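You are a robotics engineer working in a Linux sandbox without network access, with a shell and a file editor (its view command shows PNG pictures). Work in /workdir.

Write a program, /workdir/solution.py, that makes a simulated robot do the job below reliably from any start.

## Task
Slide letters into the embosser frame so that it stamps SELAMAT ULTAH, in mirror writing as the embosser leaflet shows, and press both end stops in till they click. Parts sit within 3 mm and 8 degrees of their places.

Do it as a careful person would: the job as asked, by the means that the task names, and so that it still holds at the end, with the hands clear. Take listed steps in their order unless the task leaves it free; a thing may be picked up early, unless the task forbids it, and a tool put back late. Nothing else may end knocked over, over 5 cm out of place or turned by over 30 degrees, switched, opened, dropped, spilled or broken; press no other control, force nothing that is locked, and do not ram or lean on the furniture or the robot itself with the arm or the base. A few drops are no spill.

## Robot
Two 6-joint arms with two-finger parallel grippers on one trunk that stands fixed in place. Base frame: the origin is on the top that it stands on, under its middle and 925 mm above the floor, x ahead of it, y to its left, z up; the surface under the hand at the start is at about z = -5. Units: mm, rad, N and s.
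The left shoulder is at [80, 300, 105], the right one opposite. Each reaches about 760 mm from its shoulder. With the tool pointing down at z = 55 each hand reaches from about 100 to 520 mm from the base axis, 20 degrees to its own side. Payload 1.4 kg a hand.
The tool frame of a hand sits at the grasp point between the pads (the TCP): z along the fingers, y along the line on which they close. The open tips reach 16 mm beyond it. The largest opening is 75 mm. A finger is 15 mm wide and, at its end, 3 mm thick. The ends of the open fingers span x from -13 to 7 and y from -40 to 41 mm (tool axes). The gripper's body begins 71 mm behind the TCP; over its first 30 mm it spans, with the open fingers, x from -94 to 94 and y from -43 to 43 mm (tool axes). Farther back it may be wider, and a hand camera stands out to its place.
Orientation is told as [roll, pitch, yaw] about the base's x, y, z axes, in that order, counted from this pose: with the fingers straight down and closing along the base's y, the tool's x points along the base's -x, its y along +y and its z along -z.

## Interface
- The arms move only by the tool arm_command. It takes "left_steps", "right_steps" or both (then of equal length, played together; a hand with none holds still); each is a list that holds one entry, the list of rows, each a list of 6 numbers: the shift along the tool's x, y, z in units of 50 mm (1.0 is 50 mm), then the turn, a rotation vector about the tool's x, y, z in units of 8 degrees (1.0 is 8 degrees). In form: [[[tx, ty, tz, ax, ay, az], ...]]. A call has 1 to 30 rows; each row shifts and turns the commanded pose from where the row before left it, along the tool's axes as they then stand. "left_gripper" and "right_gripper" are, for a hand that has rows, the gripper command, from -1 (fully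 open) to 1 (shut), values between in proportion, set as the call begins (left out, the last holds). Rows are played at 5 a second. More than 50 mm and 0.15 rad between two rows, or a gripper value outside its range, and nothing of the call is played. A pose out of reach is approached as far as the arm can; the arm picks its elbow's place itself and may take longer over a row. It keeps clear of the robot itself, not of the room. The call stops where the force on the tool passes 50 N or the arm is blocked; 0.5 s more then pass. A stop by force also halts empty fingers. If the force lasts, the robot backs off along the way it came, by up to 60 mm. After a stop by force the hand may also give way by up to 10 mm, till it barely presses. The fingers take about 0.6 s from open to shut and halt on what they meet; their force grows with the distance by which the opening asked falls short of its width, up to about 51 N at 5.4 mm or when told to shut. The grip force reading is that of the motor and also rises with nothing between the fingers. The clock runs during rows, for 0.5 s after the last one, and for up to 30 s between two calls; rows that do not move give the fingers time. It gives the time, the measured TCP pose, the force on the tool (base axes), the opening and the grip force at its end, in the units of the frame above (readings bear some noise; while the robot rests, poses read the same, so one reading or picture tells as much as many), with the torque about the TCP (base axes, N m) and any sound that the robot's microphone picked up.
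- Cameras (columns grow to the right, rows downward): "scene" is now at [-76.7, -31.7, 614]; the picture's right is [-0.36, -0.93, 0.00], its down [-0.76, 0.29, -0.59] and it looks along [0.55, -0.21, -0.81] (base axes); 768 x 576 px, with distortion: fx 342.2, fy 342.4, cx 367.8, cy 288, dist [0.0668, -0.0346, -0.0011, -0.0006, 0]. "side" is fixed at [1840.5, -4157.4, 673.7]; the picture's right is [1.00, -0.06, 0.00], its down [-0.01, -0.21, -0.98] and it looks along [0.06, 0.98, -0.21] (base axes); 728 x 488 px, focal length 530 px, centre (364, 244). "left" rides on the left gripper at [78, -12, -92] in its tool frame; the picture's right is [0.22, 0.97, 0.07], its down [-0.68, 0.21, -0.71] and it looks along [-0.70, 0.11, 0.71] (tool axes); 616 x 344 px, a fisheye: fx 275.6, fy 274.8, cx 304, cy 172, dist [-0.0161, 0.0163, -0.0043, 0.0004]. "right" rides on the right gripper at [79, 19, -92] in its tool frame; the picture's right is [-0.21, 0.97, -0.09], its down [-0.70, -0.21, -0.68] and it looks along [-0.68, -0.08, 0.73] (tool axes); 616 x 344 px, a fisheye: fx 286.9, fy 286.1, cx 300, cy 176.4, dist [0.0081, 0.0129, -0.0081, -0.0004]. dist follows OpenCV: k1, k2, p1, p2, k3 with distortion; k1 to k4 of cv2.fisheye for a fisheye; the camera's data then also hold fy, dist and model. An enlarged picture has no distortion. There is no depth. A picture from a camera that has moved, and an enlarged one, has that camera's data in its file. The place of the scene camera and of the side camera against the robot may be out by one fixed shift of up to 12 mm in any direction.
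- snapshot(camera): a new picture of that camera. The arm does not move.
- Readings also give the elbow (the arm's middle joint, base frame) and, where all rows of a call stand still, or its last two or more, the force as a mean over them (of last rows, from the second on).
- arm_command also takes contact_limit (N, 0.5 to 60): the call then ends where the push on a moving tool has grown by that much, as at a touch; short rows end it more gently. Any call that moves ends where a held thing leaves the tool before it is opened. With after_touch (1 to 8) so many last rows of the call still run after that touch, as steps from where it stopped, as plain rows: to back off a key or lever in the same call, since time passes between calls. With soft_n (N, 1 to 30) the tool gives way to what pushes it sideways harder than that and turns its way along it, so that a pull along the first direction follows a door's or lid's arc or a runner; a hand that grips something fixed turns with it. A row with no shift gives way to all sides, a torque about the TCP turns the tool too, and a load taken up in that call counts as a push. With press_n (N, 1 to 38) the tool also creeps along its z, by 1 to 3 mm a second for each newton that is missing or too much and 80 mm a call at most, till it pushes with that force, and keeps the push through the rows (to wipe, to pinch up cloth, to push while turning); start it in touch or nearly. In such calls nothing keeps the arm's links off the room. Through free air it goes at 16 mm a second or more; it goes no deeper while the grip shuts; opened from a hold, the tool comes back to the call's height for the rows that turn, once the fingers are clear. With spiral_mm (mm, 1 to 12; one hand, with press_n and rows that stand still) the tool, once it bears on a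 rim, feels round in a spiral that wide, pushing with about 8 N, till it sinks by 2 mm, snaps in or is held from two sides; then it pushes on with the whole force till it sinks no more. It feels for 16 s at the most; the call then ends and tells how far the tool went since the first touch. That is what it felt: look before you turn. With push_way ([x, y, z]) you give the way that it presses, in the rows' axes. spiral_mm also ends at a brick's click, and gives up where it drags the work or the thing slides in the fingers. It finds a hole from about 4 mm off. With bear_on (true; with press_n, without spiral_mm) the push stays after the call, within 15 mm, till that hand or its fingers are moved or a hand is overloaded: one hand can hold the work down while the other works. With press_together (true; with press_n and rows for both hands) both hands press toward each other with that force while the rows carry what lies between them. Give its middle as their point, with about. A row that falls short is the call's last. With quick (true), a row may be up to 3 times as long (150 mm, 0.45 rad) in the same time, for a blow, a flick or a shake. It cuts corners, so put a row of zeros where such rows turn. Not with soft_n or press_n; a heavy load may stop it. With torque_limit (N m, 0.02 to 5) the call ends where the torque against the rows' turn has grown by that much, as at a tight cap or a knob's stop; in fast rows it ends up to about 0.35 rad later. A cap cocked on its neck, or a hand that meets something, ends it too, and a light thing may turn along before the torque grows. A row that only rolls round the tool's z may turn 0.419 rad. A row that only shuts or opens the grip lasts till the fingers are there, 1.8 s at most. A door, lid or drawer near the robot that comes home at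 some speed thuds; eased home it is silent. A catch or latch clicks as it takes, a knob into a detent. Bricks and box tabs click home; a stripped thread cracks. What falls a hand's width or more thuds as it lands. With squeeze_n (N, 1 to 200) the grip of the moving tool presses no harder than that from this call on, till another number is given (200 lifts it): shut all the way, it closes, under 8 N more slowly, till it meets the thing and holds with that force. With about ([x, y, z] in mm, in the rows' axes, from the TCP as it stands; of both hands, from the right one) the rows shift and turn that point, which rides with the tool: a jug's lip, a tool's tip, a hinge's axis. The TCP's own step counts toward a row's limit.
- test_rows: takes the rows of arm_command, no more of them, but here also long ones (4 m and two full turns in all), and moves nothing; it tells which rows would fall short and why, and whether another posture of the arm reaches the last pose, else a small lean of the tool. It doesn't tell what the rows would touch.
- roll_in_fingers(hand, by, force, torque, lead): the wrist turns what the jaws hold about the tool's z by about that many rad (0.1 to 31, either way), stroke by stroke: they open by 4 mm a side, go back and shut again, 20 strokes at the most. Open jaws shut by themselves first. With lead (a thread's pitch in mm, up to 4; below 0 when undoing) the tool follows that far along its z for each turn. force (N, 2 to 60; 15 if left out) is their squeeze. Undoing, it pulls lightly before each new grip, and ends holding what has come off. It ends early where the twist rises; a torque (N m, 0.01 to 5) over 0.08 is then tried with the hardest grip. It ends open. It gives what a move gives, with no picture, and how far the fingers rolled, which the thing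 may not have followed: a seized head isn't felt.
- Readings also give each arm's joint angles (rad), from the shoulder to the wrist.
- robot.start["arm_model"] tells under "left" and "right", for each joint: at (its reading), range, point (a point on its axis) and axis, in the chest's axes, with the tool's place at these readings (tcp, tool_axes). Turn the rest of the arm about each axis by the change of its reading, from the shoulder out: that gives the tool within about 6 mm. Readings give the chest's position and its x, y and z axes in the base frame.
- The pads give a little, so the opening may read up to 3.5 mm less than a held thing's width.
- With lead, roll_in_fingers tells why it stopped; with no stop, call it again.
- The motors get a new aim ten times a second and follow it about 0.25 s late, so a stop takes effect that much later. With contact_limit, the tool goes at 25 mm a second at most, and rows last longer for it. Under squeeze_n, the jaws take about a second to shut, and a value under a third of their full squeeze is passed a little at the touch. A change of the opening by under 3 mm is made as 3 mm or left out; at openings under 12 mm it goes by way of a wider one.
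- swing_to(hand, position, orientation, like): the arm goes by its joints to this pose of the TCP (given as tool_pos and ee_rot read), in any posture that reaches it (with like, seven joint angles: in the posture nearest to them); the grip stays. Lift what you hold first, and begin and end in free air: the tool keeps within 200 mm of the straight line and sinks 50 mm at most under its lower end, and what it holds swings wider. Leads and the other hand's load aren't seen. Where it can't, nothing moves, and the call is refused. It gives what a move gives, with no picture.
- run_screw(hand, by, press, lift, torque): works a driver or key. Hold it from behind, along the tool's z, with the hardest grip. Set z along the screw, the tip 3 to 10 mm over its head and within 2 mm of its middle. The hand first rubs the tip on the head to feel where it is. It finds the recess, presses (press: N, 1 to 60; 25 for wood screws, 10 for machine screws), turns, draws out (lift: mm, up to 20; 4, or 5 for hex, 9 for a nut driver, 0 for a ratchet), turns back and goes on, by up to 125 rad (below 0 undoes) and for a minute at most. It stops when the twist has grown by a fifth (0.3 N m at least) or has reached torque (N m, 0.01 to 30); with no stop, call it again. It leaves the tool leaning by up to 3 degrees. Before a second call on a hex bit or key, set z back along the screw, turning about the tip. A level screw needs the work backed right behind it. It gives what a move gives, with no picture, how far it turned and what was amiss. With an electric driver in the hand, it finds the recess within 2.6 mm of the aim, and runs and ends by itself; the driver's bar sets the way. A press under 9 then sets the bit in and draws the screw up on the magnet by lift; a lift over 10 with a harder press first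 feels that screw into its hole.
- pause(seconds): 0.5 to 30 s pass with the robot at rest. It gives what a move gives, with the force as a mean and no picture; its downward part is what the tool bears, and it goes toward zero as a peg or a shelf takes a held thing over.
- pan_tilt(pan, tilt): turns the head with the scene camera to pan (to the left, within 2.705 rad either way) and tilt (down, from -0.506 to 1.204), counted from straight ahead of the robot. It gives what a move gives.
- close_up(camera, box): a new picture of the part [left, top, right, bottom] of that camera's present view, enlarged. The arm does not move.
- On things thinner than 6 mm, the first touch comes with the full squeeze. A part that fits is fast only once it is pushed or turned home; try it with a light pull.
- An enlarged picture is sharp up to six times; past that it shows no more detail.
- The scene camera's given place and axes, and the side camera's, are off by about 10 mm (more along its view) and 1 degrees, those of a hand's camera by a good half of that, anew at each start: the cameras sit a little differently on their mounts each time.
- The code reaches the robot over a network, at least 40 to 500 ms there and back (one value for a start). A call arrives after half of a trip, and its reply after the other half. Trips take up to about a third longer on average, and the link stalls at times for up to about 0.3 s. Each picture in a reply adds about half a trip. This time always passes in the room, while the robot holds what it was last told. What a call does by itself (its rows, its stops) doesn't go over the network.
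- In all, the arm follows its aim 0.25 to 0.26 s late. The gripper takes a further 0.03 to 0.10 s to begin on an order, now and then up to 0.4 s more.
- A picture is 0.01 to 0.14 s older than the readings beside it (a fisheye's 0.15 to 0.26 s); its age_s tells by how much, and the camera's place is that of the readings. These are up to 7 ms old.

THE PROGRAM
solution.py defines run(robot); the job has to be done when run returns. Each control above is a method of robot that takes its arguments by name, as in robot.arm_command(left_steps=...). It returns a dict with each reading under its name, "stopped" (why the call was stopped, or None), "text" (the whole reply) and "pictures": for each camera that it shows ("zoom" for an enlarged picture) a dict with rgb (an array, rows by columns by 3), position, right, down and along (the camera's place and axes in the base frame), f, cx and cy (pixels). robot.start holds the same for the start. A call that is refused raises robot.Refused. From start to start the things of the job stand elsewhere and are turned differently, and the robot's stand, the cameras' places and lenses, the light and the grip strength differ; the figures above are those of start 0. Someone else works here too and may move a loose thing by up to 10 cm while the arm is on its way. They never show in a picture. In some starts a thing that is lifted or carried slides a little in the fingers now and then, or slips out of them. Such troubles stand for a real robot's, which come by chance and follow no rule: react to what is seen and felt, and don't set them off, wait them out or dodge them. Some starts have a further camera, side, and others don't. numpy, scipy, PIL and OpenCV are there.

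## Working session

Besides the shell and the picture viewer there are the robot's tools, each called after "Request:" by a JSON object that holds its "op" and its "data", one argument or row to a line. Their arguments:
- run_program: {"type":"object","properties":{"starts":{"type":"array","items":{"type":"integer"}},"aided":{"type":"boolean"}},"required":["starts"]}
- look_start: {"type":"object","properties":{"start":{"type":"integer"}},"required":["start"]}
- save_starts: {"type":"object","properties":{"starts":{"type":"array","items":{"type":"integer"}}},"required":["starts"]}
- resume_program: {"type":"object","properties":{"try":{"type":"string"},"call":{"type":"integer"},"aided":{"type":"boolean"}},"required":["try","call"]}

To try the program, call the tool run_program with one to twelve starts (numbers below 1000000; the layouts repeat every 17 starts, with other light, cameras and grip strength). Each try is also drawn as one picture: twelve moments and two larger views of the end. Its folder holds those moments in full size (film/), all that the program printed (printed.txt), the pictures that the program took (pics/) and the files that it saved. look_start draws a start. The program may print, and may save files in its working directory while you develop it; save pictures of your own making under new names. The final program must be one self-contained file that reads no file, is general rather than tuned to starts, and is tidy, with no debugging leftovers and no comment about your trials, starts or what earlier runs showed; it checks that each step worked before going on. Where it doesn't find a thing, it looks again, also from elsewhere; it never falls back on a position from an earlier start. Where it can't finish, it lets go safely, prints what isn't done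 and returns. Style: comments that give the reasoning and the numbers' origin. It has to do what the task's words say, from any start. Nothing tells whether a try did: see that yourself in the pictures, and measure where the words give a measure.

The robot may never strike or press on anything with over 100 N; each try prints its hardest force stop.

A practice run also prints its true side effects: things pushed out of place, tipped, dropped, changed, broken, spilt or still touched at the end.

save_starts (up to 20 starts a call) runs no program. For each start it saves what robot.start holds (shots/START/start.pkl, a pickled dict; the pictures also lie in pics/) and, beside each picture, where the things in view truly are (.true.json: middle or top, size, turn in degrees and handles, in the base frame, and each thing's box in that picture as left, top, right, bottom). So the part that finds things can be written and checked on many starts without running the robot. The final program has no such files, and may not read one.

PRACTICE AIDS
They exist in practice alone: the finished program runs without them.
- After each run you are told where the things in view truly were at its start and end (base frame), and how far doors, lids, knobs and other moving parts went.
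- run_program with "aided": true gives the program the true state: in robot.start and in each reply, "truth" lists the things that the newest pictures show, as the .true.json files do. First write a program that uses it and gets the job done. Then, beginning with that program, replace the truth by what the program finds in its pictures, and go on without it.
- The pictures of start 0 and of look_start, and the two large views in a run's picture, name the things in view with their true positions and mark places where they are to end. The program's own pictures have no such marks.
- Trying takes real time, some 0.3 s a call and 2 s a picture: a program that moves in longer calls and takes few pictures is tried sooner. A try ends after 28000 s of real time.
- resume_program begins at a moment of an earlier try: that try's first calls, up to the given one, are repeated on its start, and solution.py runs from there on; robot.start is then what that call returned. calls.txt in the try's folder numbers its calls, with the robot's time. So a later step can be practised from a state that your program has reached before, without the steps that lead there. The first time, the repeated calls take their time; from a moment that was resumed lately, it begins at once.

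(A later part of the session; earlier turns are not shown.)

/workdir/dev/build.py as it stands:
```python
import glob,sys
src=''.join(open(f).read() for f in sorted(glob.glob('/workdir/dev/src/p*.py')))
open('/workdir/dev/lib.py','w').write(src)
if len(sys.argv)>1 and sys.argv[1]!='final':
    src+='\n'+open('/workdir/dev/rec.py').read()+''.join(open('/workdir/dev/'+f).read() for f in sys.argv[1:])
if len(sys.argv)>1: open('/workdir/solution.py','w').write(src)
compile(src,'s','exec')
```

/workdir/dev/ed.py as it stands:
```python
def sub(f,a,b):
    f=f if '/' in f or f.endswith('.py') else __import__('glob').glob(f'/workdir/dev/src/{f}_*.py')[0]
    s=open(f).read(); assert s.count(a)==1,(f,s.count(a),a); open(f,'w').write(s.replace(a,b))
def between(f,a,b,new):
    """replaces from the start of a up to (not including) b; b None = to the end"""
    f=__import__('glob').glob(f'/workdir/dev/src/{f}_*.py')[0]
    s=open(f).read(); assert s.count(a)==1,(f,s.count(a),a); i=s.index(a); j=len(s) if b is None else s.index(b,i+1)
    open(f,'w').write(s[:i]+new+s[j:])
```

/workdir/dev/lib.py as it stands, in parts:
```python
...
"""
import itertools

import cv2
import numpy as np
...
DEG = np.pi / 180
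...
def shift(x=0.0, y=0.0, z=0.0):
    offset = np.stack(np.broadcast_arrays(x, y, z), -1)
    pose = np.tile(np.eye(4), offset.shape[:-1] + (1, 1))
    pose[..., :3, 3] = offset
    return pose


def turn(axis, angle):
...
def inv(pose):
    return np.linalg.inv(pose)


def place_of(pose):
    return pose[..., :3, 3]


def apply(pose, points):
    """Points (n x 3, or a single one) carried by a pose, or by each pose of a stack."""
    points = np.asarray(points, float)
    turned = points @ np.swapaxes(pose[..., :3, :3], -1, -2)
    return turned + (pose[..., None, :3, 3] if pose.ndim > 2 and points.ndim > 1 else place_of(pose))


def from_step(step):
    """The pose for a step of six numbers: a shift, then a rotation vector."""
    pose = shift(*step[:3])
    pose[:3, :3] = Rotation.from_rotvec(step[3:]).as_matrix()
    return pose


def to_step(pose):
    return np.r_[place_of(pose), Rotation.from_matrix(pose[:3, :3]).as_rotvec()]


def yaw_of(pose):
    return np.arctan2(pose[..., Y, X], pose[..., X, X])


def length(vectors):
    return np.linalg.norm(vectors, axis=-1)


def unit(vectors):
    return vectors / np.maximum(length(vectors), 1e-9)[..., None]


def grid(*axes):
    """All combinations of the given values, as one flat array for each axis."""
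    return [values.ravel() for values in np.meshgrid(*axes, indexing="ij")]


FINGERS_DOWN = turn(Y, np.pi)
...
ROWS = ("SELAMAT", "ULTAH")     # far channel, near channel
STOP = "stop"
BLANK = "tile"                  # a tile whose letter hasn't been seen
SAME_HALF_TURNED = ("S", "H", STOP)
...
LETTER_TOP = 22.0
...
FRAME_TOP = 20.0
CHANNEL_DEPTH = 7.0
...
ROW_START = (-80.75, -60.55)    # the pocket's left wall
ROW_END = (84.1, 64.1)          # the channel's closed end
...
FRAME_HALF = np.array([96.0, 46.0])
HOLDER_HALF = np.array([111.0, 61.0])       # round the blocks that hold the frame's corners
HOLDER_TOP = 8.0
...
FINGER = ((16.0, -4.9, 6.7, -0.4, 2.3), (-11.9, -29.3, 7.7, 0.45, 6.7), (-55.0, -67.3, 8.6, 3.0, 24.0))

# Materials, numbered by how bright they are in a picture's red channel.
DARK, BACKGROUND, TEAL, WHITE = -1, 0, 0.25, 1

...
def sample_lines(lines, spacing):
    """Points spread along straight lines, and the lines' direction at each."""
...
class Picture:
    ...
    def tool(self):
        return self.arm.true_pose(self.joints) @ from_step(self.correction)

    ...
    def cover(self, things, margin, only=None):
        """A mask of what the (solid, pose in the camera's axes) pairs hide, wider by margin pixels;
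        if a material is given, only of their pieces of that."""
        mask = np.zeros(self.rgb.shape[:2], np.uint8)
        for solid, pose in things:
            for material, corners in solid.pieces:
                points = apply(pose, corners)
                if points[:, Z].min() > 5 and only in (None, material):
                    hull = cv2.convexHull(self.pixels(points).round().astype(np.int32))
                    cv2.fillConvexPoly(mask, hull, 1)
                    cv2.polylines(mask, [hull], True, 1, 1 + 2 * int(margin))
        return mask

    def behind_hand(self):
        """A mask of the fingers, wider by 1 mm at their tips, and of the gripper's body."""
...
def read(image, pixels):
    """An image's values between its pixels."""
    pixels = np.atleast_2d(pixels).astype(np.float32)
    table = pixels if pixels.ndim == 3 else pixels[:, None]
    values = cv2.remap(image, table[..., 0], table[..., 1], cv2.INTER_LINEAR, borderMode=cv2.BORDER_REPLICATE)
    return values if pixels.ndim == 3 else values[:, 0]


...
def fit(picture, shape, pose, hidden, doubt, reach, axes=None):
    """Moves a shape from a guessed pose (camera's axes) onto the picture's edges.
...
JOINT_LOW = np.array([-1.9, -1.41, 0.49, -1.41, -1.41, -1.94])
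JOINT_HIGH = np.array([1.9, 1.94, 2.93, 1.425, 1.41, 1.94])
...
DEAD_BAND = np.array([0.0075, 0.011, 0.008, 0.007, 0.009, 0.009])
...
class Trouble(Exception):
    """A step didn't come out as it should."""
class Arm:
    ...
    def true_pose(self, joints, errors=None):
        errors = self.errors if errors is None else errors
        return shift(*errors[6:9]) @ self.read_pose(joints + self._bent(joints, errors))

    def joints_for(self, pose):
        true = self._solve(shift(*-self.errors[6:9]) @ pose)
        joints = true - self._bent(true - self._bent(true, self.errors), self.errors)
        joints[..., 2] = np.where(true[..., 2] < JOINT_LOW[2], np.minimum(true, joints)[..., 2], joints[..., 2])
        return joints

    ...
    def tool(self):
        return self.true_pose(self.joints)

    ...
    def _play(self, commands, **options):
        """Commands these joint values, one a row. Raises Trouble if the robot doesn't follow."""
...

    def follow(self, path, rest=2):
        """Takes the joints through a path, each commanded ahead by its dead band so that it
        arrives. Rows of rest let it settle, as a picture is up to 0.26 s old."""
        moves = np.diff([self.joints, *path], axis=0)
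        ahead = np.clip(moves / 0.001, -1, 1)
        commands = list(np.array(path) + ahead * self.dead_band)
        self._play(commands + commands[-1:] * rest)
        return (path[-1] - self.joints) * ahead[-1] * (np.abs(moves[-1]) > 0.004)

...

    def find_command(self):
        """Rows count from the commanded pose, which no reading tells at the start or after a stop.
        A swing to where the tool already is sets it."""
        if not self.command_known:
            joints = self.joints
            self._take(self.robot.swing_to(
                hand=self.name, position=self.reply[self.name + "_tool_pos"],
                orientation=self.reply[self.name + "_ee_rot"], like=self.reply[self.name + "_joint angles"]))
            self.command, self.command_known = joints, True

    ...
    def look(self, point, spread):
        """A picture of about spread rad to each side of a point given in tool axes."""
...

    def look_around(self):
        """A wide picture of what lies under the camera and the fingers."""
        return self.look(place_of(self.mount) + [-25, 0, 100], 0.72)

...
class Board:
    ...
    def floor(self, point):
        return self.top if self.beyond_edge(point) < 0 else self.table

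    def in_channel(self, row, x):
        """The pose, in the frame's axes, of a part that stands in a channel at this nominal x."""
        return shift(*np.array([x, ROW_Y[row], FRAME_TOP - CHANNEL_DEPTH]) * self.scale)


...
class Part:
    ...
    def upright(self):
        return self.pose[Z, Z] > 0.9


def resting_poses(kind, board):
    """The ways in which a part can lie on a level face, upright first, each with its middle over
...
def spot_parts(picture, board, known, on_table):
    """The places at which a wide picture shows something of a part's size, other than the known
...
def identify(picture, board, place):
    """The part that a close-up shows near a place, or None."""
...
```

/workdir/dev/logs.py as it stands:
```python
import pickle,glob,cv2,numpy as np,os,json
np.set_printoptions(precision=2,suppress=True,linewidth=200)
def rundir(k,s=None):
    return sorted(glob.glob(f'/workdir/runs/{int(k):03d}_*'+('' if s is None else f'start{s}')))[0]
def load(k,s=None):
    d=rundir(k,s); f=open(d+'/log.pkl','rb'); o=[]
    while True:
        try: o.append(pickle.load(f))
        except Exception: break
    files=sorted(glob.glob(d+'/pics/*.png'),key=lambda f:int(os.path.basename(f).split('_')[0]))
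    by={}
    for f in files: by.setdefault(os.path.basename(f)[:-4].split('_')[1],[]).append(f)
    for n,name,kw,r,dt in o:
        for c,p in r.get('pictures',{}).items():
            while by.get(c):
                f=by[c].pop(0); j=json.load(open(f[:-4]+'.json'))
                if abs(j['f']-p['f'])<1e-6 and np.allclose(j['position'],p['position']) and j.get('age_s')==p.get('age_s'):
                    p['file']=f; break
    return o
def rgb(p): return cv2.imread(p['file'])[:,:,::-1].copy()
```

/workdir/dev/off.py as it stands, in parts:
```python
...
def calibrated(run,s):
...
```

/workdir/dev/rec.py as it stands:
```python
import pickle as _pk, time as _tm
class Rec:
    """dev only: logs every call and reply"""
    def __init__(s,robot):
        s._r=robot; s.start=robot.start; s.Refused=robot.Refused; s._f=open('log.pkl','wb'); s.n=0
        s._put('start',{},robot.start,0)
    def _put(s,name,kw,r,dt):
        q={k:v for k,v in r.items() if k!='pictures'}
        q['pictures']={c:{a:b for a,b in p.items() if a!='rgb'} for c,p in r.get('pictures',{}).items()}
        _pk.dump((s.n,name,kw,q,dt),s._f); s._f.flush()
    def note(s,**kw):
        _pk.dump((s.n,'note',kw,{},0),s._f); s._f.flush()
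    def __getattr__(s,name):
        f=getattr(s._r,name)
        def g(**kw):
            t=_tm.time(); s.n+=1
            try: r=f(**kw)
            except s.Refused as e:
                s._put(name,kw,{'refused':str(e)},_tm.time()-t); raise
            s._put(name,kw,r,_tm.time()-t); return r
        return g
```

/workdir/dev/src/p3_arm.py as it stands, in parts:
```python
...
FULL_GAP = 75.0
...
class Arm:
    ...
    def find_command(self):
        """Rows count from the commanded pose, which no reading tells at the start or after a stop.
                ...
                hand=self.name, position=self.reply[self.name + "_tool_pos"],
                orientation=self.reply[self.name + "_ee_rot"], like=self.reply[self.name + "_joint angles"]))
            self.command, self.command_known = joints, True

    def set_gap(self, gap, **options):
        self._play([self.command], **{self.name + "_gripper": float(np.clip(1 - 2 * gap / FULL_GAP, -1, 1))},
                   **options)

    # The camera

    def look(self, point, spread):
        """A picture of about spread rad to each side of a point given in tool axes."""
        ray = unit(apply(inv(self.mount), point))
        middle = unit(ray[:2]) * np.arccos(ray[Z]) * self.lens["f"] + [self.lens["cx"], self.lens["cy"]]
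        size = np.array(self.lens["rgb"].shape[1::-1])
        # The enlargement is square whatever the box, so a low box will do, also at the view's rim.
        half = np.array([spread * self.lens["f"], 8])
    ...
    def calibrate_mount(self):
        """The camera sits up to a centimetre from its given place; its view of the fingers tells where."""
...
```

View /workdir/view/a.png

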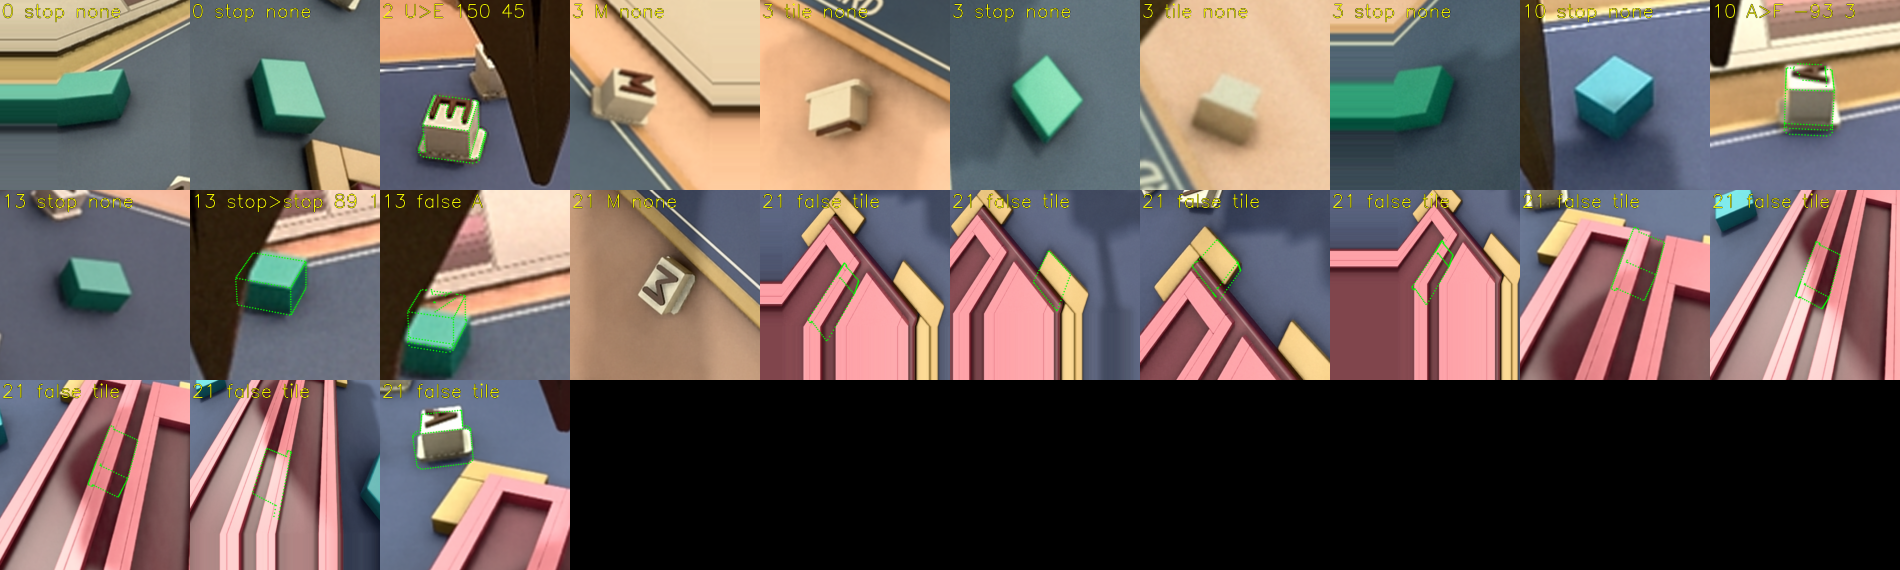

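```bash
cd /workdir/dev; python3 - <<'EOF'
from ed import *
sub('p2','if points[:, Z].min() > 5 and only','if points[:, Z].max() > 20 and only')
between('p3','    def follow(self','    def find_command','''    def follow(self, path, rest=1, free=True, **options):
        """Takes the joints through a path, each commanded ahead by its dead band so that it
        arrives. Rows of rest let it settle, as a picture is up to 0.26 s old. How a move through
        free air ends is used to aim the next one better."""
        ahead = np.clip(np.diff([self.joints, *path], axis=0) / 0.001, -1, 1)
        commands = list(np.array(path) + ahead * self.dead_band + self.bias)
        # The play is taken up from the side on which each joint was last.
        for joints in path:
            self.joints = np.where(np.abs(joints - path[-1]) > 0.01, joints, self.joints)
        self._play(commands + commands[-1:] * rest, **options)
        if free:
            short = np.clip(path[-1] - self.joints, -0.008, 0.008)
            self.bias = np.clip(self.bias + 0.25 * short, -0.03, 0.03)
            self.dead_band = np.clip(self.dead_band + 0.08 * short * ahead[-1], 0.3 * DEAD_BAND, 2.5 * DEAD_BAND)

    def move(self, *poses, speed=100.0, **options):
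        """Moves the tool in straight lines through these poses, at speed mm/s."""
        path = []
        for before, after in zip((self.tool, *poses), poses):
            step = to_step(inv(before) @ after)
            count = int(max(length(step[:3]), 100 * length(step[3:])) / (speed / 5)) + 1
            path += [self.joints_for(before @ from_step(step * (k + 1) / count)) for k in range(count)]
        self.follow(list(np.clip(path, JOINT_LOW, JOINT_HIGH)), **options)

    def settle(self, pose, across, height):
        """Moves to a pose, and again until the fingertips are within these tolerances (mm) of it:
        the joints stick and slip, so that each move ends a millimetre or two off."""
        for _ in range(8):
            self.move(pose)
            off = apply(self.tool, FINGERTIPS) - apply(pose, FINGERTIPS)
            if length(off[:2]) < across and abs(off[Z]) < height:
                return
        if length(off) > 5:
            raise Trouble(f"the {self.name} hand stays {length(off):.0f} mm off its aim")

''')
sub('p1','''
# Materials, numbered''','''FINGERTIPS = np.array([0.0, 0.0, 16.0])
PAD_MIDDLE = np.array([-0.5, 0.0, 12.0])    # of the patch that holds a part

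# Materials, numbered''')
sub('p3','''    def look_around(self):''','''    def look_at(self, point, width):
        """A picture about width mm across, of a point given in base axes."""
        distance = length(point - place_of(self.tool @ self.mount))
        return self.look(apply(inv(self.tool), point), np.arctan(width / 2 / distance))

    def look_around(self):''')
sub('p0','import itertools\n','import itertools\nfrom collections import Counter, namedtuple\n')
EOF
cat > src/p6_plan.py <<'EOF'


# ---------------------------------------------------------------------------------------------
# Planning
#
# A grip is the tool's pose in a part's axes. To go into the frame a part is held across the
# channel, with the fingertips just above the lips. Where no arm can take a part that way and
# also reach the frame, it is first put down elsewhere, turned as needed, or stood up.
# ---------------------------------------------------------------------------------------------

HOVER = 25.0                    # a grasp begins and ends this far above the part, where the camera sees all of it
LIP_CLEARANCE = 2.5             # of the fingertips, when the part that they hold stands in the channel
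OPENING_MARGIN = 11.0           # the fingers open this much wider than a part
# The hand is a cone of about 45 degrees round its fingertips, which limits its tilt.
MAX_TILT = 35 * DEG

Plan = namedtuple("Plan", "cost arm part grip release")     # release: where to put it down, if not in the frame


def hand_points(gap):
    """Points on the hand's outside in tool axes, and the extra margin that each should keep."""
    lines = []
    for side in (-1, 1):
        tip, middle, root = ([np.array([x, side * (gap / 2 + outer), z]) for x in (back, front)]
                             for z, back, front, _, outer in FINGER)
        lines += [tuple(tip), *zip(tip, middle), *zip(middle, root)]
    fingers = np.vstack([sample_lines(lines, 7.0)[0], *(line for line in lines[::5])])
    # The gripper's body as the task gives it; behind that the camera's bracket and the wrist.
    body = np.vstack([np.stack(grid(np.linspace(-94, 94, 9), np.linspace(-43, 43, 5), [-71.0]), 1),
                      np.stack(grid([-94.0, 110], [-50.0, 0, 50], [-105.0, -135]), 1),
                      np.stack(grid([-90.0, 0], [-45.0, 45], [-210.0]), 1)])
    return np.vstack([fingers, body]), np.r_[np.zeros(len(fingers)), np.full(len(body), 5.0)]


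def box(pose, x, y, z):
    """An obstacle that spans these ranges in a pose's axes, as its middle's pose and half its size."""
    ranges = np.array([x, y, z], float)
    return pose @ shift(*ranges.mean(1)), np.abs(np.diff(ranges)[:, 0]) / 2


def width_in(part, grip):
    return np.abs(grip[:3, Y]) @ part.size


def grips_for(part, closings, tilts, height):
    """Grips that close along each of these directions of the part, with the hand tilted toward its
    camera by each of these angles and the fingers' lowest corner at this height above the floor."""
    # Toward a tile's letter, the fingers keep off the rims of its foot when it lies on its side.
    aim = np.array([0, 0, part.size[Z] * (0.5 if part.kind == STOP else 0.65)])
    tips = np.array([(x, 0, FINGER[0][0]) for x in FINGER[0][1:3]])
    grips = []
    for closing, tilt in itertools.product(closings, tilts):
        up = unit(part.pose[Z, :3] - (part.pose[Z, :3] @ closing) * closing)
        grip = np.eye(4)
        grip[:3, :3] = np.stack([np.cross(closing, -up), closing, -up], 1)
        grip = grip @ turn(Y, -tilt)
        grip[:3, 3] = aim - apply(grip, PAD_MIDDLE)
        grip[:3, 3] += up * (height + (part.solid.corners @ up).min() - (apply(grip, tips) @ up).min())
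        grips.append(grip)
    return np.array(grips)


class Planner:
    def __init__(self, board, arms, loose):
        self.board, self.arms, self.loose = board, arms, loose

    def obstacles(self, arm, without):
        board, world = self.board, np.eye(4)
        (frame_x, frame_y), (holder_x, holder_y) = FRAME_HALF * board.scale[X], HOLDER_HALF * board.scale[X]
        filled = (FRAME_TOP - CHANNEL_DEPTH + LETTER_TOP) * board.scale[Z]
        boxes = [box(world, (-2000, 2000), (-2000, 2000), (-500, board.table)),
                 box(board.middle, (-board.half[X], board.half[X]), (-board.half[Y], board.half[Y]), (-100, 0)),
                 box(board.seat, (-holder_x, holder_x), (-holder_y, holder_y), (-100, HOLDER_TOP * board.scale[Z])),
                 box(board.seat, (-frame_x, frame_x), (-frame_y, frame_y), (-100, filled)),
                 box(board.leaflet, (-330, 330), (0, 300), (-50, 330)),
                 box(world, (-100, 65), (-65, 65), (-100, 700))]        # the scene camera's post
        for other in self.arms:
            base = shift(*(other.base + other.errors[6:9])[:2])
            boxes.append(box(base, (-100, 40), (-110, 110), (-100, 20)))
            # The other arm is parked, with its hand in front of its base.
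            boxes.append(box(base, (-100, 50), (-50, 50), (-100, 150)) if other is arm
                         else box(base, (-200, 240), (-60, 60), (90, 600)))
            # Bottles and boxes may stand beyond the board's ends, outside the arms' own lanes.
            side = np.sign(other.base[Y])
            end = max(side * board.middle[Y, 3] + board.half[X] + 75, 380)
            boxes.append(box(world, (-2000, 2000), (side * end, side * 2000), (-100, 400)))
        for part in self.loose:
            if part is not without:
                low, high = part.solid.corners.min(0), part.solid.corners.max(0)
                boxes.append(box(part.pose, *zip(low, high)))
        return boxes

    def distance(self, arm, points, without=None):
        """From points to the nearest obstacle."""
        return np.min([(np.abs((points - place_of(pose)) @ pose[:3, :3]) - half).max(-1)
                       for pose, half in self.obstacles(arm, without)], 0)

    def clearance(self, arm, tools, gap, without=None):
        points, margins = hand_points(gap)
        return (self.distance(arm, apply(tools, points), without) - margins).min(-1)

    def cost(self, arm, tools, gap, without=None, lifted=False):
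        """How awkward it is to come down to these tool poses; infinite where it can't be done."""
        hovers = shift(z=HOVER) @ tools
        leeway = np.minimum(arm.leeway(tools), arm.leeway(hovers))
        clear = np.zeros(leeway.shape)
        clear[leeway > 0] = self.clearance(arm, (hovers if lifted else tools)[leeway > 0], gap, without)
        cost = 10 * np.maximum(0.2 - leeway, 0) + 0.5 * np.maximum(5 - clear, 0)
        return np.where((leeway > 0) & (clear > 1), cost, np.inf)

    def frame_grips(self, part, places):
        """For each arm, the grips on an upright part with which it reaches these poses in the frame,
        and their costs."""
        tilts = np.arange(4, 29, 4) * DEG
        height = CHANNEL_DEPTH * self.board.scale[Z] + LIP_CLEARANCE
        # Held 2.5 mm behind its middle, a tile meets its neighbour before the fingers do.
        grips = shift(0 if part.kind == STOP else -2.5) @ grips_for(part, [np.eye(3)[Y], -np.eye(3)[Y]], tilts, height)
        # At 12 degrees the wrist is right above the part, so a push doesn't bend it aside.
        tilt_cost = np.tile(((tilts - 12 * DEG) / (14 * DEG)) ** 2, 2)
        for arm in self.arms:
            costs = tilt_cost + self.cost(arm, np.array(places)[:, None] @ grips, part.size[Y], lifted=True).max(0)
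            # The hand needs some leeway at the frame to lean the part into its pocket.
            yield arm, grips[costs < tilt_cost + 1.0], costs[costs < tilt_cost + 1.0]

    def direct(self, part, places):
        """The best way to take a part straight to these poses in the frame."""
        best = Plan(np.inf, None, part, None, None)
        if part.upright:
            for arm, grips, costs in self.frame_grips(part, places):
                costs = costs + self.cost(arm, part.pose @ grips, part.size[Y] + OPENING_MARGIN, part)
                costs += self.detour(arm, part.pose @ grips)
                if len(costs) and costs.min() < best.cost:
                    best = Plan(costs.min(), arm, part, grips[costs.argmin()], None)
        return best

    @staticmethod
    def detour(arm, tools):
        """A small cost for leaving the arm's present posture, so that equal plans don't take turns."""
        return 0.7 * np.minimum(np.abs(arm.joints_for(shift(z=HOVER) @ tools) - arm.joints).max(-1) / 0.3, 1)

    def free_spots(self, part):
        """Some places on the board with room round them, the nearer to the robot's midline the better."""
        board = self.board
        x, y = grid(*(np.arange(45 - half, half - 45, 10) for half in board.half))
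        spots = apply(board.middle, np.stack([x, y, 0 * x], 1))
        room = (np.abs(apply(inv(board.seat), spots)[:, :2]) - HOLDER_HALF * board.scale[X]).max(1)
        for other in self.loose:
            if other is not part:
                room = np.minimum(room, length(spots - place_of(other.pose)) - 15)
        merit = np.minimum(room, 45) - 0.12 * length(spots[:, :2] - [300, 0]) - 100 * (room < 24)
        chosen = []
        for _ in range(10):
            chosen.append(spots[merit.argmax()])
            merit[length(spots - chosen[-1]) < 45] = -np.inf
        return np.array(chosen)

    @staticmethod
    def loose_grips(part, tilts):
        """Grips on any two opposite faces of a part that stand about upright."""
        closings = [way for way in (*np.eye(3), *-np.eye(3)) if abs(part.pose[Z, :3] @ way) < 0.35]
        return grips_for(part, closings, tilts, 6.0)

    def raising_grips(self, part):
        """The grips with which a lying part can be stood up: tilted as far as can be toward its top."""
        grips = self.loose_grips(part, [-MAX_TILT, MAX_TILT])
        return grips[(np.abs(grips[:, Z, Y]) < 0.5) & (grips[:, Z, Z] < -0.2)]

    def indirect(self, part, places):
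        """The best way to put a part down so that it is a step nearer to going into the frame."""
        spots = shift(*self.free_spots(part).T)[:, None] @ turn(Z, np.arange(0, 360, 20) * DEG)
        spots = spots.reshape(-1, 4, 4)
        standing = Part(part.kind, np.eye(4), self.board)
        gap = part.size.max() + OPENING_MARGIN

        def resting(turned):
            middle = apply(turned, [0, 0, part.size[Z] / 2])
            return spots @ shift(*-middle[:2], -apply(turned, part.solid.corners)[:, Z].min()) @ turned

        def next_cost(poses, choices):
            costs = [(extra + self.cost(arm, poses[:, None] @ grips, gap, part)).min(1, initial=np.inf)
                     for arm, grips, extra in choices]
            # Where no next step is in reach, coming nearer to the middle is a step too.
            return np.minimum(np.min(costs, 0), 8 + length(place_of(poses)[:, :2] - [300, 0]) / 50)

        to_frame = next_cost(spots, self.frame_grips(standing, places))
        grips = self.loose_grips(part, np.linspace(-MAX_TILT, MAX_TILT, 11))
        if part.upright:
            options = [(grips, lambda _: spots, to_frame)]
        else:
            def raised(grip):
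                # Tilted as far the other way, the hand leaves it within 35 degrees of upright,
                # from where it falls onto its foot.
                tilt = np.arctan2(grip[Z, X], -grip[Z, Z])
                return resting(grip @ turn(Y, tilt - np.sign(tilt) * MAX_TILT) @ inv(grip))

            lying, raising = resting(part.pose), self.raising_grips(part)
            options = [(raising, raised, to_frame),
                       (grips, lambda _: lying, 14 + next_cost(lying, [(arm, raising, 0) for arm in self.arms]))]
        best = Plan(np.inf, None, part, None, None)
        for arm, (grips, releases_for, later) in itertools.product(self.arms, options):
            tools = part.pose @ grips
            gaps = [width_in(part, grip) + OPENING_MARGIN for grip in grips]
            picks = np.array([self.cost(arm, tool[None], opening, part)[0] for tool, opening in zip(tools, gaps)])
            picks += self.detour(arm, tools) + 4 * (1 + tools[:, Z, Z]) + np.abs(grips[:, Z, Y])
            for k in np.argsort(picks)[:12]:
                if picks[k] + later.min() < best.cost:
                    releases = releases_for(grips[k])
                    costs = picks[k] + self.cost(arm, releases @ grips[k], gaps[k], part) + later
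                    if costs.min() < best.cost:
                        best = Plan(costs.min(), arm, part, grips[k], releases[costs.argmin()])
        return best

    def route(self, arm, goal):
        """A path for the joints to a goal, with the hand and what it holds above the filled frame."""
        board = self.board
        # A held part hangs up to 12 mm under the fingertips; 14 mm more allow for the arm's lag.
        height = board.top + (FRAME_TOP - CHANNEL_DEPTH + LETTER_TOP) * board.scale[Z] + 26
        points = hand_points(arm.gap)[0]
        share = np.linspace(0, 1, 25)[:, None]
        routes = []
        # Folding the arm on the way keeps the hand off the leaflet; stretching it, off the robot.
        for fold in (0, 0.15, -0.15, 0.3, -0.3, 0.5):
            path = arm.joints + share * (goal - arm.joints) + 4 * share * (1 - share) * fold * np.array([0, -1, 1.3, -0.3, 0, 0])
            for _ in range(4):
                # Leaning the shoulder back lifts the hand without taking any joint nearer to its end.
                tools = arm.true_pose(path)
                low = np.maximum(height - apply(tools, points)[..., Z].min(1), 0)
                path[:, 1] -= low / np.maximum(length(place_of(tools) - arm.base), 150)
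            path = np.clip(path, JOINT_LOW, JOINT_HIGH)
            routes.append((min(self.clearance(arm, arm.true_pose(path[2:-2]), arm.gap).min(), 12), path))
            if routes[-1][0] >= 12:
                break
        path = np.vstack([arm.joints, max(routes, key=lambda each: each[0])[1], goal])
        # Rows of at most 30 mm and 0.12 rad, shorter at both ends so that the soft arm doesn't overshoot.
        tools = arm.true_pose(path)
        steps = np.array([to_step(step) for step in inv(tools[:-1]) @ tools[1:]])
        rows = np.r_[0, np.cumsum(np.maximum(length(steps[:, :3]) / 30, length(steps[:, 3:]) / 0.12)
                                  * np.r_[2, np.ones(len(steps) - 2), 2] + 1e-6)]
        marks = np.linspace(0, rows[-1], int(rows[-1]) + 2)[1:]
        return list(np.stack([np.interp(marks, rows, joint) for joint in path.T], 1))
EOF
python3 build.py; cat > t_plan.py <<'EOF'
import sys,time
from off import *
def truth_parts(truth,B):
    P=[]
    for t in truth:
        if 'tile' in t['name'] or 'end stop' in t['name']:
            k=STOP if 'stop' in t['name'] else t['name'][7].upper(); R=resting_poses(k if k==STOP else BLANK,B)
            P.append(Part(k,shift(*t['at'][:2],B.floor(t['at']))@turn(Z,t['yw'])@R[0 if t['tilt']<10 else 1 if t['tilt']<95 else 2][0],B))
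    return P
if __name__=='__main__':
  for s in map(int,sys.argv[1:]):
    arms,pics,truth,B=calibrated(6,s); loose=truth_parts(truth,B); PL=Planner(B,list(arms.values()),loose); print('start',s)
    for row,word in enumerate(ROWS):
        for i,k in enumerate((*word,STOP)):
            places=[B.frame@B.in_channel(row,x) for x in (ROW_START[row]+11.7,max(ROW_END[row]-10-20.2*i,ROW_START[row]+11.7))]
            out=k
            for n in range(5):
                C=[p for p in loose if p.kind==k]; t=time.time()
                if not C: break
                pl=min((PL.direct(p,places) for p in C),key=lambda p:p.cost)
                if pl.cost>4.5: pl=min((PL.indirect(p,places) for p in C),key=lambda p:p.cost)
                if pl.arm is None: out+=' NONE '+str(C[0].middle.round()); break
                T=pl.part.pose@pl.grip; a=pl.arm
                r=PL.route(a,a.joints_for(shift(z=HOVER)@T)); c=PL.clearance(a,a.true_pose(np.array(r)),30,pl.part).min(); a.joints=r[-1]
                r=PL.route(a,a.joints_for(shift(z=HOVER)@(places[0] if pl.release is None else pl.release)@pl.grip)); a.joints=r[-1]
                out+=f' | {a.name[0]} {pl.cost:.1f} {pl.part.middle[:2].round()} tilt {np.arcsin(T[Z,X])/DEG:.0f} clr {c:.0f} rows {len(r)} {time.time()-t:.1f}s'
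                if pl.release is None: loose.remove(pl.part); break
                R=pl.release
                pl.part.pose=R if R[2,2]<0.7 else shift(*R[:2,3],B.top)@turn(Z,yaw_of(R))
            print('  ',out)
EOF
python3 t_plan.py 2 21 10
```

```text
start 2
   S | r 2.1 [ 425. -206.] tilt -20 clr 23 rows 12 0.0s
   E | l 0.8 [487. 212.] tilt -16 clr 27 rows 13 0.0s
   L | r 0.7 [ 240. -291.] tilt 0 clr 25 rows 15 0.5s | l 0.7 [277.   3.] tilt -12 clr 21 rows 22 0.0s
   A | r 1.8 [ 362. -338.] tilt -20 clr 20 rows 31 0.0s
   M | l 0.6 [457.  99.] tilt -7 clr 24 rows 9 0.2s | l 0.7 [305. 141.] tilt -12 clr 26 rows 25 0.0s
   A | r 2.6 [494. -21.] tilt -28 clr 25 rows 19 0.0s
   T | r 0.8 [ 487. -266.] tilt -14 clr 26 rows 16 0.5s | l 0.7 [277.   3.] tilt -12 clr 26 rows 17 0.0s
   stop | l 0.7 [275. -57.] tilt -12 clr 22 rows 17 0.0s
   U | l 0.8 [524. 183.] tilt -14 clr 26 rows 12 0.2s | l 0.7 [305. 141.] tilt -12 clr 34 rows 7 0.0s
   L | l 0.5 [274.  63.] tilt 0 clr 24 rows 11 0.2s | l 0.7 [305. 141.] tilt -12 clr 24 rows 22 0.0s
   T | r 14.7 [ 194. -122.] tilt 0 clr 18 rows 14 0.2s | r 14.0 [ 287. -168.] tilt 0 clr 29 rows 4 0.2s | r 14.0 [ 287. -168.] tilt 0 clr 29 rows 4 0.2s | r 14.0 [ 287. -168.] tilt 0 clr 29 rows 4 0.2s | r 14.0 [ 287. -168.] tilt 0 clr 29 rows 4 0.2s
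   A | l 15.0 [580. 136.] tilt -21 clr 20 rows 14 0.2s | l 14.3 [305. 141.] tilt -21 clr 31 rows 4 0.2s | l 14.3 [305. 141.] tilt -21 clr 31 rows 4 0.2s | l 14.3 [305. 141.] tilt -21 clr 31 rows 4 0.2s | l 14.3 [305. 141.] tilt -21 clr 31 rows 4 0.2s
   H | r 1.0 [438. -81.] tilt -16 clr 19 rows 8 0.0s
   stop | r 0.8 [ 489. -135.] tilt -14 clr 26 rows 21 0.2s | l 0.7 [277.   3.] tilt -12 clr 20 rows 10 0.0s
start 21
   S | r 0.7 [ 221. -183.] tilt 0 clr 15 rows 9 0.3s | l 0.7 [266. -48.] tilt -12 clr 25 rows 11 0.0s
   E | l 0.7 [341. 457.] tilt -12 clr 25 rows 21 0.0s
   L | r 2.0 [ 430. -186.] tilt -28 clr 21 rows 16 0.0s
   A | l 1.9 [460. 275.] tilt -4 clr 25 rows 32 0.0s
   M | l 3.9 [128. -24.] tilt -24 clr 6 rows 16 0.0s
   A | l 0.7 [436. 146.] tilt 0 clr 23 rows 35 0.5s | l 0.7 [266. -48.] tilt -12 clr 27 rows 11 0.0s
   T | r 2.0 [412. -13.] tilt -28 clr 10 rows 17 0.0s
   stop | l 0.7 [384.  66.] tilt -12 clr 25 rows 10 0.0s
   U | l 0.7 [343. 261.] tilt -12 clr 25 rows 14 0.0s
   L | l 2.0 [474. 102.] tilt -12 clr 25 rows 26 0.0s
   T | l 2.7 [419. -80.] tilt -28 clr 25 rows 20 0.0s
   A | r 0.7 [363. -22.] tilt 0 clr 12 rows 20 0.2s | l 0.7 [266. -48.] tilt -12 clr 23 rows 17 0.0s
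   H | l 0.7 [166.  55.] tilt 0 clr 25 rows 14 0.2s | l 0.7 [266. -48.] tilt -12 clr 20 rows 20 0.0s
   stop | l 2.5 [222. 118.] tilt -14 clr 13 rows 16 0.2s | l 0.7 [403.  85.] tilt -12 clr 26 rows 26 0.0s
start 10
   S | r 0.8 [ 501. -182.] tilt -14 clr 26 rows 16 0.2s | r 0.7 [294.  58.] tilt -12 clr 34 rows 7 0.0s
   E | l 2.7 [451.  15.] tilt -28 clr 24 rows 18 0.0s
   L | r 2.0 [ 385. -213.] tilt -24 clr 11 rows 10 0.0s
   A | l 1.4 [533.  89.] tilt -24 clr 26 rows 13 0.0s
   M | r 1.0 [536. -96.] tilt -21 clr 26 rows 16 0.2s | r 0.7 [294.  58.] tilt -12 clr 34 rows 7 0.0s
   A | l 1.0 [488.  34.] tilt -20 clr 26 rows 15 0.0s
   T | r 0.7 [ 306. -318.] tilt -12 clr 26 rows 14 0.0s
   stop | r 0.7 [ 501. -273.] tilt -12 clr 25 rows 13 0.0s
   U | l 1.4 [373. 225.] tilt -24 clr 26 rows 14 0.0s
   L | l 1.4 [ 258. -107.] tilt -20 clr 24 rows 17 0.0s
   T | l 1.0 [262. 165.] tilt -20 clr 5 rows 11 0.0s
   A | r 1.0 [491. -37.] tilt -21 clr 25 rows 18 0.2s | r 0.7 [294.  58.] tilt -12 clr 30 rows 20 0.0s
   H | l 1.9 [ 268. -172.] tilt -24 clr 4 rows 13 0.0s
   stop | r 16.2 [ 588. -173.] tilt -28 clr 18 rows 18 0.2s | l 14.7 [294.  58.] tilt 0 clr 25 rows 5 0.2s | l 14.0 [294.  58.] tilt 0 clr 27 rows 5 0.2s | l 14.0 [294.  58.] tilt 0 clr 27 rows 5 0.2s | l 14.0 [294.  58.] tilt 0 clr 27 rows 5 0.2s
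```

```bash
cd /workdir/dev; python3 - <<'EOF'
from ed import *
sub('p6','turn(Y, tilt - np.sign(tilt) * MAX_TILT)','turn(Y, np.sign(tilt) * MAX_TILT - tilt)')
sub('p6','''Plan = namedtuple("Plan", "cost arm part grip release")     # release: where to put it down, if not in the frame
''','''# tool is the pose at which the part is grasped; release is where to put it down, if not in the frame.
Plan = namedtuple("Plan", "cost part arm tool grip release", defaults=[None] * 5)
''')
between('p6','    def frame_grips','    @staticmethod\n    def detour','''    def frame_grips(self, part, places):
        """For each arm, the grips on an upright part with which it reaches these poses in the frame:
        as they are at the grasp, as they count at the frame, and their costs."""
        tilts = np.arange(4, 29, 4) * DEG
        height = CHANNEL_DEPTH * self.board.scale[Z] + LIP_CLEARANCE
        # Held 2.5 mm behind its middle, a tile meets its neighbour before the fingers do.
        grips = shift(0 if part.kind == STOP else -2.5) @ grips_for(part, [np.eye(3)[Y], -np.eye(3)[Y]], tilts, height)
        # At 12 degrees the wrist is right above the part, so a push doesn't bend it aside.
        tilt_cost = np.tile(((tilts - 12 * DEG) / (14 * DEG)) ** 2, 2)
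        for arm in self.arms:
            costs = self.cost(arm, np.array(places)[:, None] @ grips, part.size[Y], lifted=True).max(0)
            # The hand needs some leeway at the frame to lean the part into its pocket.
            good = costs < 1.0
            for yaw in (0, np.pi) if part.kind in SAME_HALF_TURNED else (0,):
                yield arm, turn(Z, yaw) @ grips[good], grips[good], (costs + tilt_cost)[good]

    def direct(self, part, places):
        """The best way to take a part straight to these poses in the frame."""
        best = Plan(np.inf)
        for arm, at_grasp, grips, costs in self.frame_grips(part, places) if part.upright else ():
            tools = part.pose @ at_grasp
            costs = costs + self.cost(arm, tools, part.size[Y] + OPENING_MARGIN, part) + self.detour(arm, tools)
            if costs.min(initial=np.inf) < best.cost:
                best = Plan(costs.min(), part, arm, tools[costs.argmin()], grips[costs.argmin()])
        return best

''')
sub('p6','for arm, grips, extra in choices]','for arm, grips, _, extra in choices]')
sub('p6','[(arm, raising, 0) for arm','[(arm, raising, None, 0) for arm')
sub('p6','best = Plan(np.inf, None, part, None, None)','best = Plan(np.inf)')
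sub('p6','Plan(costs.min(), arm, part, grips[k], releases','Plan(costs.min(), part, arm, tools[k], grips[k], releases')
sub('t_plan.py','T=pl.part.pose@pl.grip','T=pl.tool')
EOF
cat > src/p7_job.py <<'EOF'


# ---------------------------------------------------------------------------------------------
# Fetching parts
# ---------------------------------------------------------------------------------------------

# Tool poses for the right arm, mirrored for the left, as x, y, z, yaw and tilt in degrees. They lie
# between the arms' lanes, which is free at any start, and vary each joint enough to calibrate it.
SURVEY = [(300, -250, 130, -40, 0), (370, -200, 110, 30, 10), (300, -150, 130, 115, 0), (340, -50, 110, 80, 18),
          (250, -50, 130, 35, 0), (370, -80, 115, -10, 12)]
PARKED = (215, -300, 128, 0, 0)


def posture(arm, x, y, z, yaw, tilt):
    side = -np.sign(arm.base[Y])
    pose = shift(x, side * y, z) @ turn(Z, side * yaw * DEG) @ FINGERS_DOWN @ turn(Y, -tilt * DEG)
    return np.clip(arm.solve(pose), JOINT_LOW, JOINT_HIGH)


def survey(arm):
    """Calibrates an arm's camera, takes it over the board and parks it. Returns the pictures."""
    arm.find_command()
    mounted = arm.calibrate_mount()
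    pictures = [arm.look_around()]
    for view in (*SURVEY, PARKED):
        goal = posture(arm, *view)
        arm.follow(list(np.linspace(arm.joints, goal, int(np.abs(goal - arm.joints).max() / 0.11) + 2)[1:]), rest=2)
        mounted = mounted or arm.calibrate_mount()
        pictures.append(arm.look_around())
    if not mounted:
        raise Trouble(f"the {arm.name} camera doesn't show its fingers")
    return pictures


class Bench:
    """Keeps track of the loose parts and fetches them. One arm works at a time; the other is parked."""

    def __init__(self, board, arms):
        self.board, self.arms, self.loose = board, arms, []
        self.planner = Planner(board, arms, self.loose)
        self.working, self.searches = None, 0

    def travel(self, arm, joints):
        if self.working is not arm:
            self.park()
        self.working = arm
        step = to_step(inv(arm.tool) @ arm.true_pose(joints))
        if length(step[:3]) < 20 and length(step[3:]) < 0.25:
            arm.move(arm.true_pose(joints))
        else:
            arm.follow(self.planner.route(arm, joints), rest=2)

    def park(self):
        if self.working:
            self.travel(self.working, posture(self.working, *PARKED))
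        self.working = None

    def note(self, part):
        """Enters a part just seen, in place of whatever was believed to be there."""
        self.loose[:] = [other for other in self.loose if length(other.middle - part.middle) > 15] + [part]

    def scan(self, arm, on_table):
        """Identifies all that is new in the view of a hand."""
        wide = arm.look_around()
        eye, new = place_of(wide.camera), []
        for place in spot_parts(wide, self.board, self.loose, on_table)[:14]:
            if all(length(np.cross(part.middle - eye, unit(place - eye))) > 18 for part in new):
                part = identify(arm.look_at(place, 100), self.board, place)
                if part:
                    new.append(part)
                    self.note(part)

    def view_of(self, point, yaw):
        """The nearer arm, and a posture in which its camera looks down on a point, turned by about
        this yaw from the arm's heading."""
        arm = min(self.arms, key=lambda each: length(point - each.base))
        heading = np.arctan2(*(point - arm.base)[1::-1])
        radii, heights, yaws, tilts = grid(np.arange(180, 560, 30), [100, 128], yaw * np.array([0, 0.5, 1]),
                                           np.arange(0, 31, 10) * DEG)
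        tools = (shift(*arm.base[:2]) @ turn(Z, heading) @ shift(radii, 0, heights) @ turn(Z, yaws)
                 @ FINGERS_DOWN @ turn(Y, -tilts))
        # The best view is 15 degrees ahead of the tool's z, well clear of the fingers.
        rays = unit(apply(inv(tools), point) - place_of(arm.mount))
        costs = (length(rays - [-0.26, 0, 0.97]) + 0.3 * np.abs(yaws - yaw) + 0.5 * tilts - heights / 500
                 + 10 * (arm.leeway(tools) < 0) + np.maximum(15 - self.planner.clearance(arm, tools, arm.gap), 0))
        return arm, np.clip(arm.joints_for(tools[costs.argmin()]), JOINT_LOW, JOINT_HIGH)

    def search(self, wanted):
        """Looks the board over until the wanted parts are known. Each search looks from other sides
        than the last, and all but the first take in the table round the board."""
        yaw, spread = ((0.0, 0.55), (0.0, 1.05), (1.3, 0.9), (-1.3, 0.9))[self.searches % 4]
        views = [(x, y * spread) for k, x in enumerate((0.8, 0.27, -0.27, -0.8)) for y in ((-1, 1), (1, -1))[k % 2]]
        if self.working and self.working.base[Y] > 0:
            views.reverse()
        self.searches += 1
        for view in views:
            known = Counter(part.kind for part in self.loose)
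            if sum((Counter(wanted) - known).values()) <= known[BLANK]:
                return
            arm, joints = self.view_of(apply(self.board.middle, [*(view * self.board.half), 0]), yaw)
            self.travel(arm, joints)
            self.scan(arm, on_table=self.searches > 1)

    def plan(self, kind, places):
        """The next move toward having a part of this kind at these poses in the frame."""
        for _ in range(5):
            # A tile on its side may be the missing letter.
            for sought in (kind,) if kind == STOP else (kind, BLANK):
                parts = [part for part in self.loose if part.kind == sought]
                best = min([self.planner.direct(part, places) for part in parts] + [Plan(np.inf)], key=lambda plan: plan.cost)
                if best.cost > 4:
                    for plan in (self.planner.indirect(part, places) for part in parts):
                        best = plan if plan.cost + 3 * (best.release is None) < best.cost else best
                if best.arm:
                    return best
            self.loose[:] = [part for part in self.loose if part.kind not in (kind, BLANK)]
            self.search([kind])
        raise Trouble(f"no {kind} is to be found within reach")

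    def fetch(self, kind, places):
        """Picks up a part so that it can go to these poses. Returns the plan by which it is held."""
        seen = None
        for _ in range(30):
            plan = self.plan(kind, places)
            arm, hover = plan.arm, shift(z=HOVER) @ plan.tool
            step = to_step(inv(arm.tool) @ hover)
            if plan.part is not seen or length(step[:3]) > 15 or length(step[3:]) > 0.2:
                # The part may have been moved since it was seen, so the grasp is planned anew on a last look.
                self.travel(arm, arm.joints_for(hover))
                arm.set_gap(width_in(plan.part, plan.grip) + OPENING_MARGIN)
                seen = self.look_again(arm, plan.part)
                continue
            seen = None
            self.pick(plan)
            if plan.release is None:
                return plan
            self.put_down(plan)
        raise Trouble(f"the {kind} can't be brought into a grip for the frame")

    def look_again(self, arm, part):
        """Replaces what is believed of a part by what is seen in its place. Returns that, if anything."""
        self.loose[:] = [other for other in self.loose if other is not part]
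        seen = identify(arm.look_at(part.middle, 100), self.board, part.middle)
        if seen:
            self.note(seen)
        else:
            self.scan(arm, on_table=True)
        return seen

    def pick(self, plan):
        arm, width = plan.arm, width_in(plan.part, plan.grip)
        hover = shift(z=HOVER) @ plan.tool
        if length(place_of(arm.tool) - place_of(hover)) > 4:
            arm.move(hover)
        arm.settle(plan.tool, 2.0, 1.0)
        arm.set_gap(0)
        self.loose.remove(plan.part)
        arm.move(hover, speed=60, free=False)
        if not width - 5 < arm.gap < width + 4:
            raise Trouble(f"the fingers hold {arm.gap:.1f} mm, not the {plan.part.kind}'s {width:.1f}")

    def in_hand(self, picture, plan):
        """The held part's pose in the tool's axes. It can only slide and turn along the pads."""
        tool = inv(plan.arm.mount)
        pose, share = fit(picture, plan.part.solid, tool @ inv(plan.grip), picture.behind_hand(),
                          [2.5, 0.5, 2.5, 0.015, 0.15, 0.015], 4.0, tool @ shift(*PAD_MIDDLE))
        if share < 0.4:
            raise Trouble(f"the {plan.part.kind} isn't in the fingers as it was grasped")
        return plan.arm.mount @ pose

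    def put_down(self, plan):
        arm = plan.arm
        self.travel(arm, arm.joints_for(shift(z=HOVER) @ plan.release @ plan.grip))
        held = self.in_hand(arm.look(FINGERTIPS, 0.35), plan)
        tool = plan.release @ plan.grip
        tool = shift(z=self.board.top - apply(tool @ held, plan.part.solid.corners)[:, Z].min()) @ tool
        arm.move(tool, speed=60, free=False)
        arm.set_gap(width_in(plan.part, plan.grip) + OPENING_MARGIN)
        arm.move(shift(z=HOVER) @ tool, free=False)
        self.look_again(arm, Part(plan.part.kind, tool @ held, self.board))
EOF
python3 - <<'EOF'
from ed import *
import re
s=open('src/p3_arm.py').read().replace('_solve','solve'); open('src/p3_arm.py','w').write(s)
between('p3','    def set_gap','    # The camera','''    def set_gap(self, gap):
        if abs(gap - self.gap) > 3:
            self._play([self.command], **{self.name + "_gripper": float(np.clip(1 - 2 * gap / FULL_GAP, -1, 1))})

''')
EOF
python3 build.py; python3 t_plan.py 2 3 10 | grep -E "start|\|.*\|.*\||NONE|\[ ?(19|16)"
```

```text
start 2
   T | r 14.7 [ 194. -122.] tilt 0 clr 18 rows 14 0.3s | l 1.4 [ 287. -168.] tilt -35 clr 16 rows 28 0.2s | l 0.7 [305. 146.] tilt -12 clr 34 rows 17 0.0s
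start 3
   L | l 14.8 [163.  49.] tilt -14 clr 8 rows 10 0.3s | l 1.7 [304.  45.] tilt -35 clr 27 rows 14 0.3s | r 0.7 [255.  47.] tilt -12 clr 26 rows 8 0.0s
start 10
   stop | r 16.2 [ 588. -173.] tilt -28 clr 18 rows 18 0.3s | l 1.4 [294.  58.] tilt -35 clr 26 rows 16 0.3s | l 0.7 [291.  57.] tilt -12 clr 15 rows 18 0.0s
```

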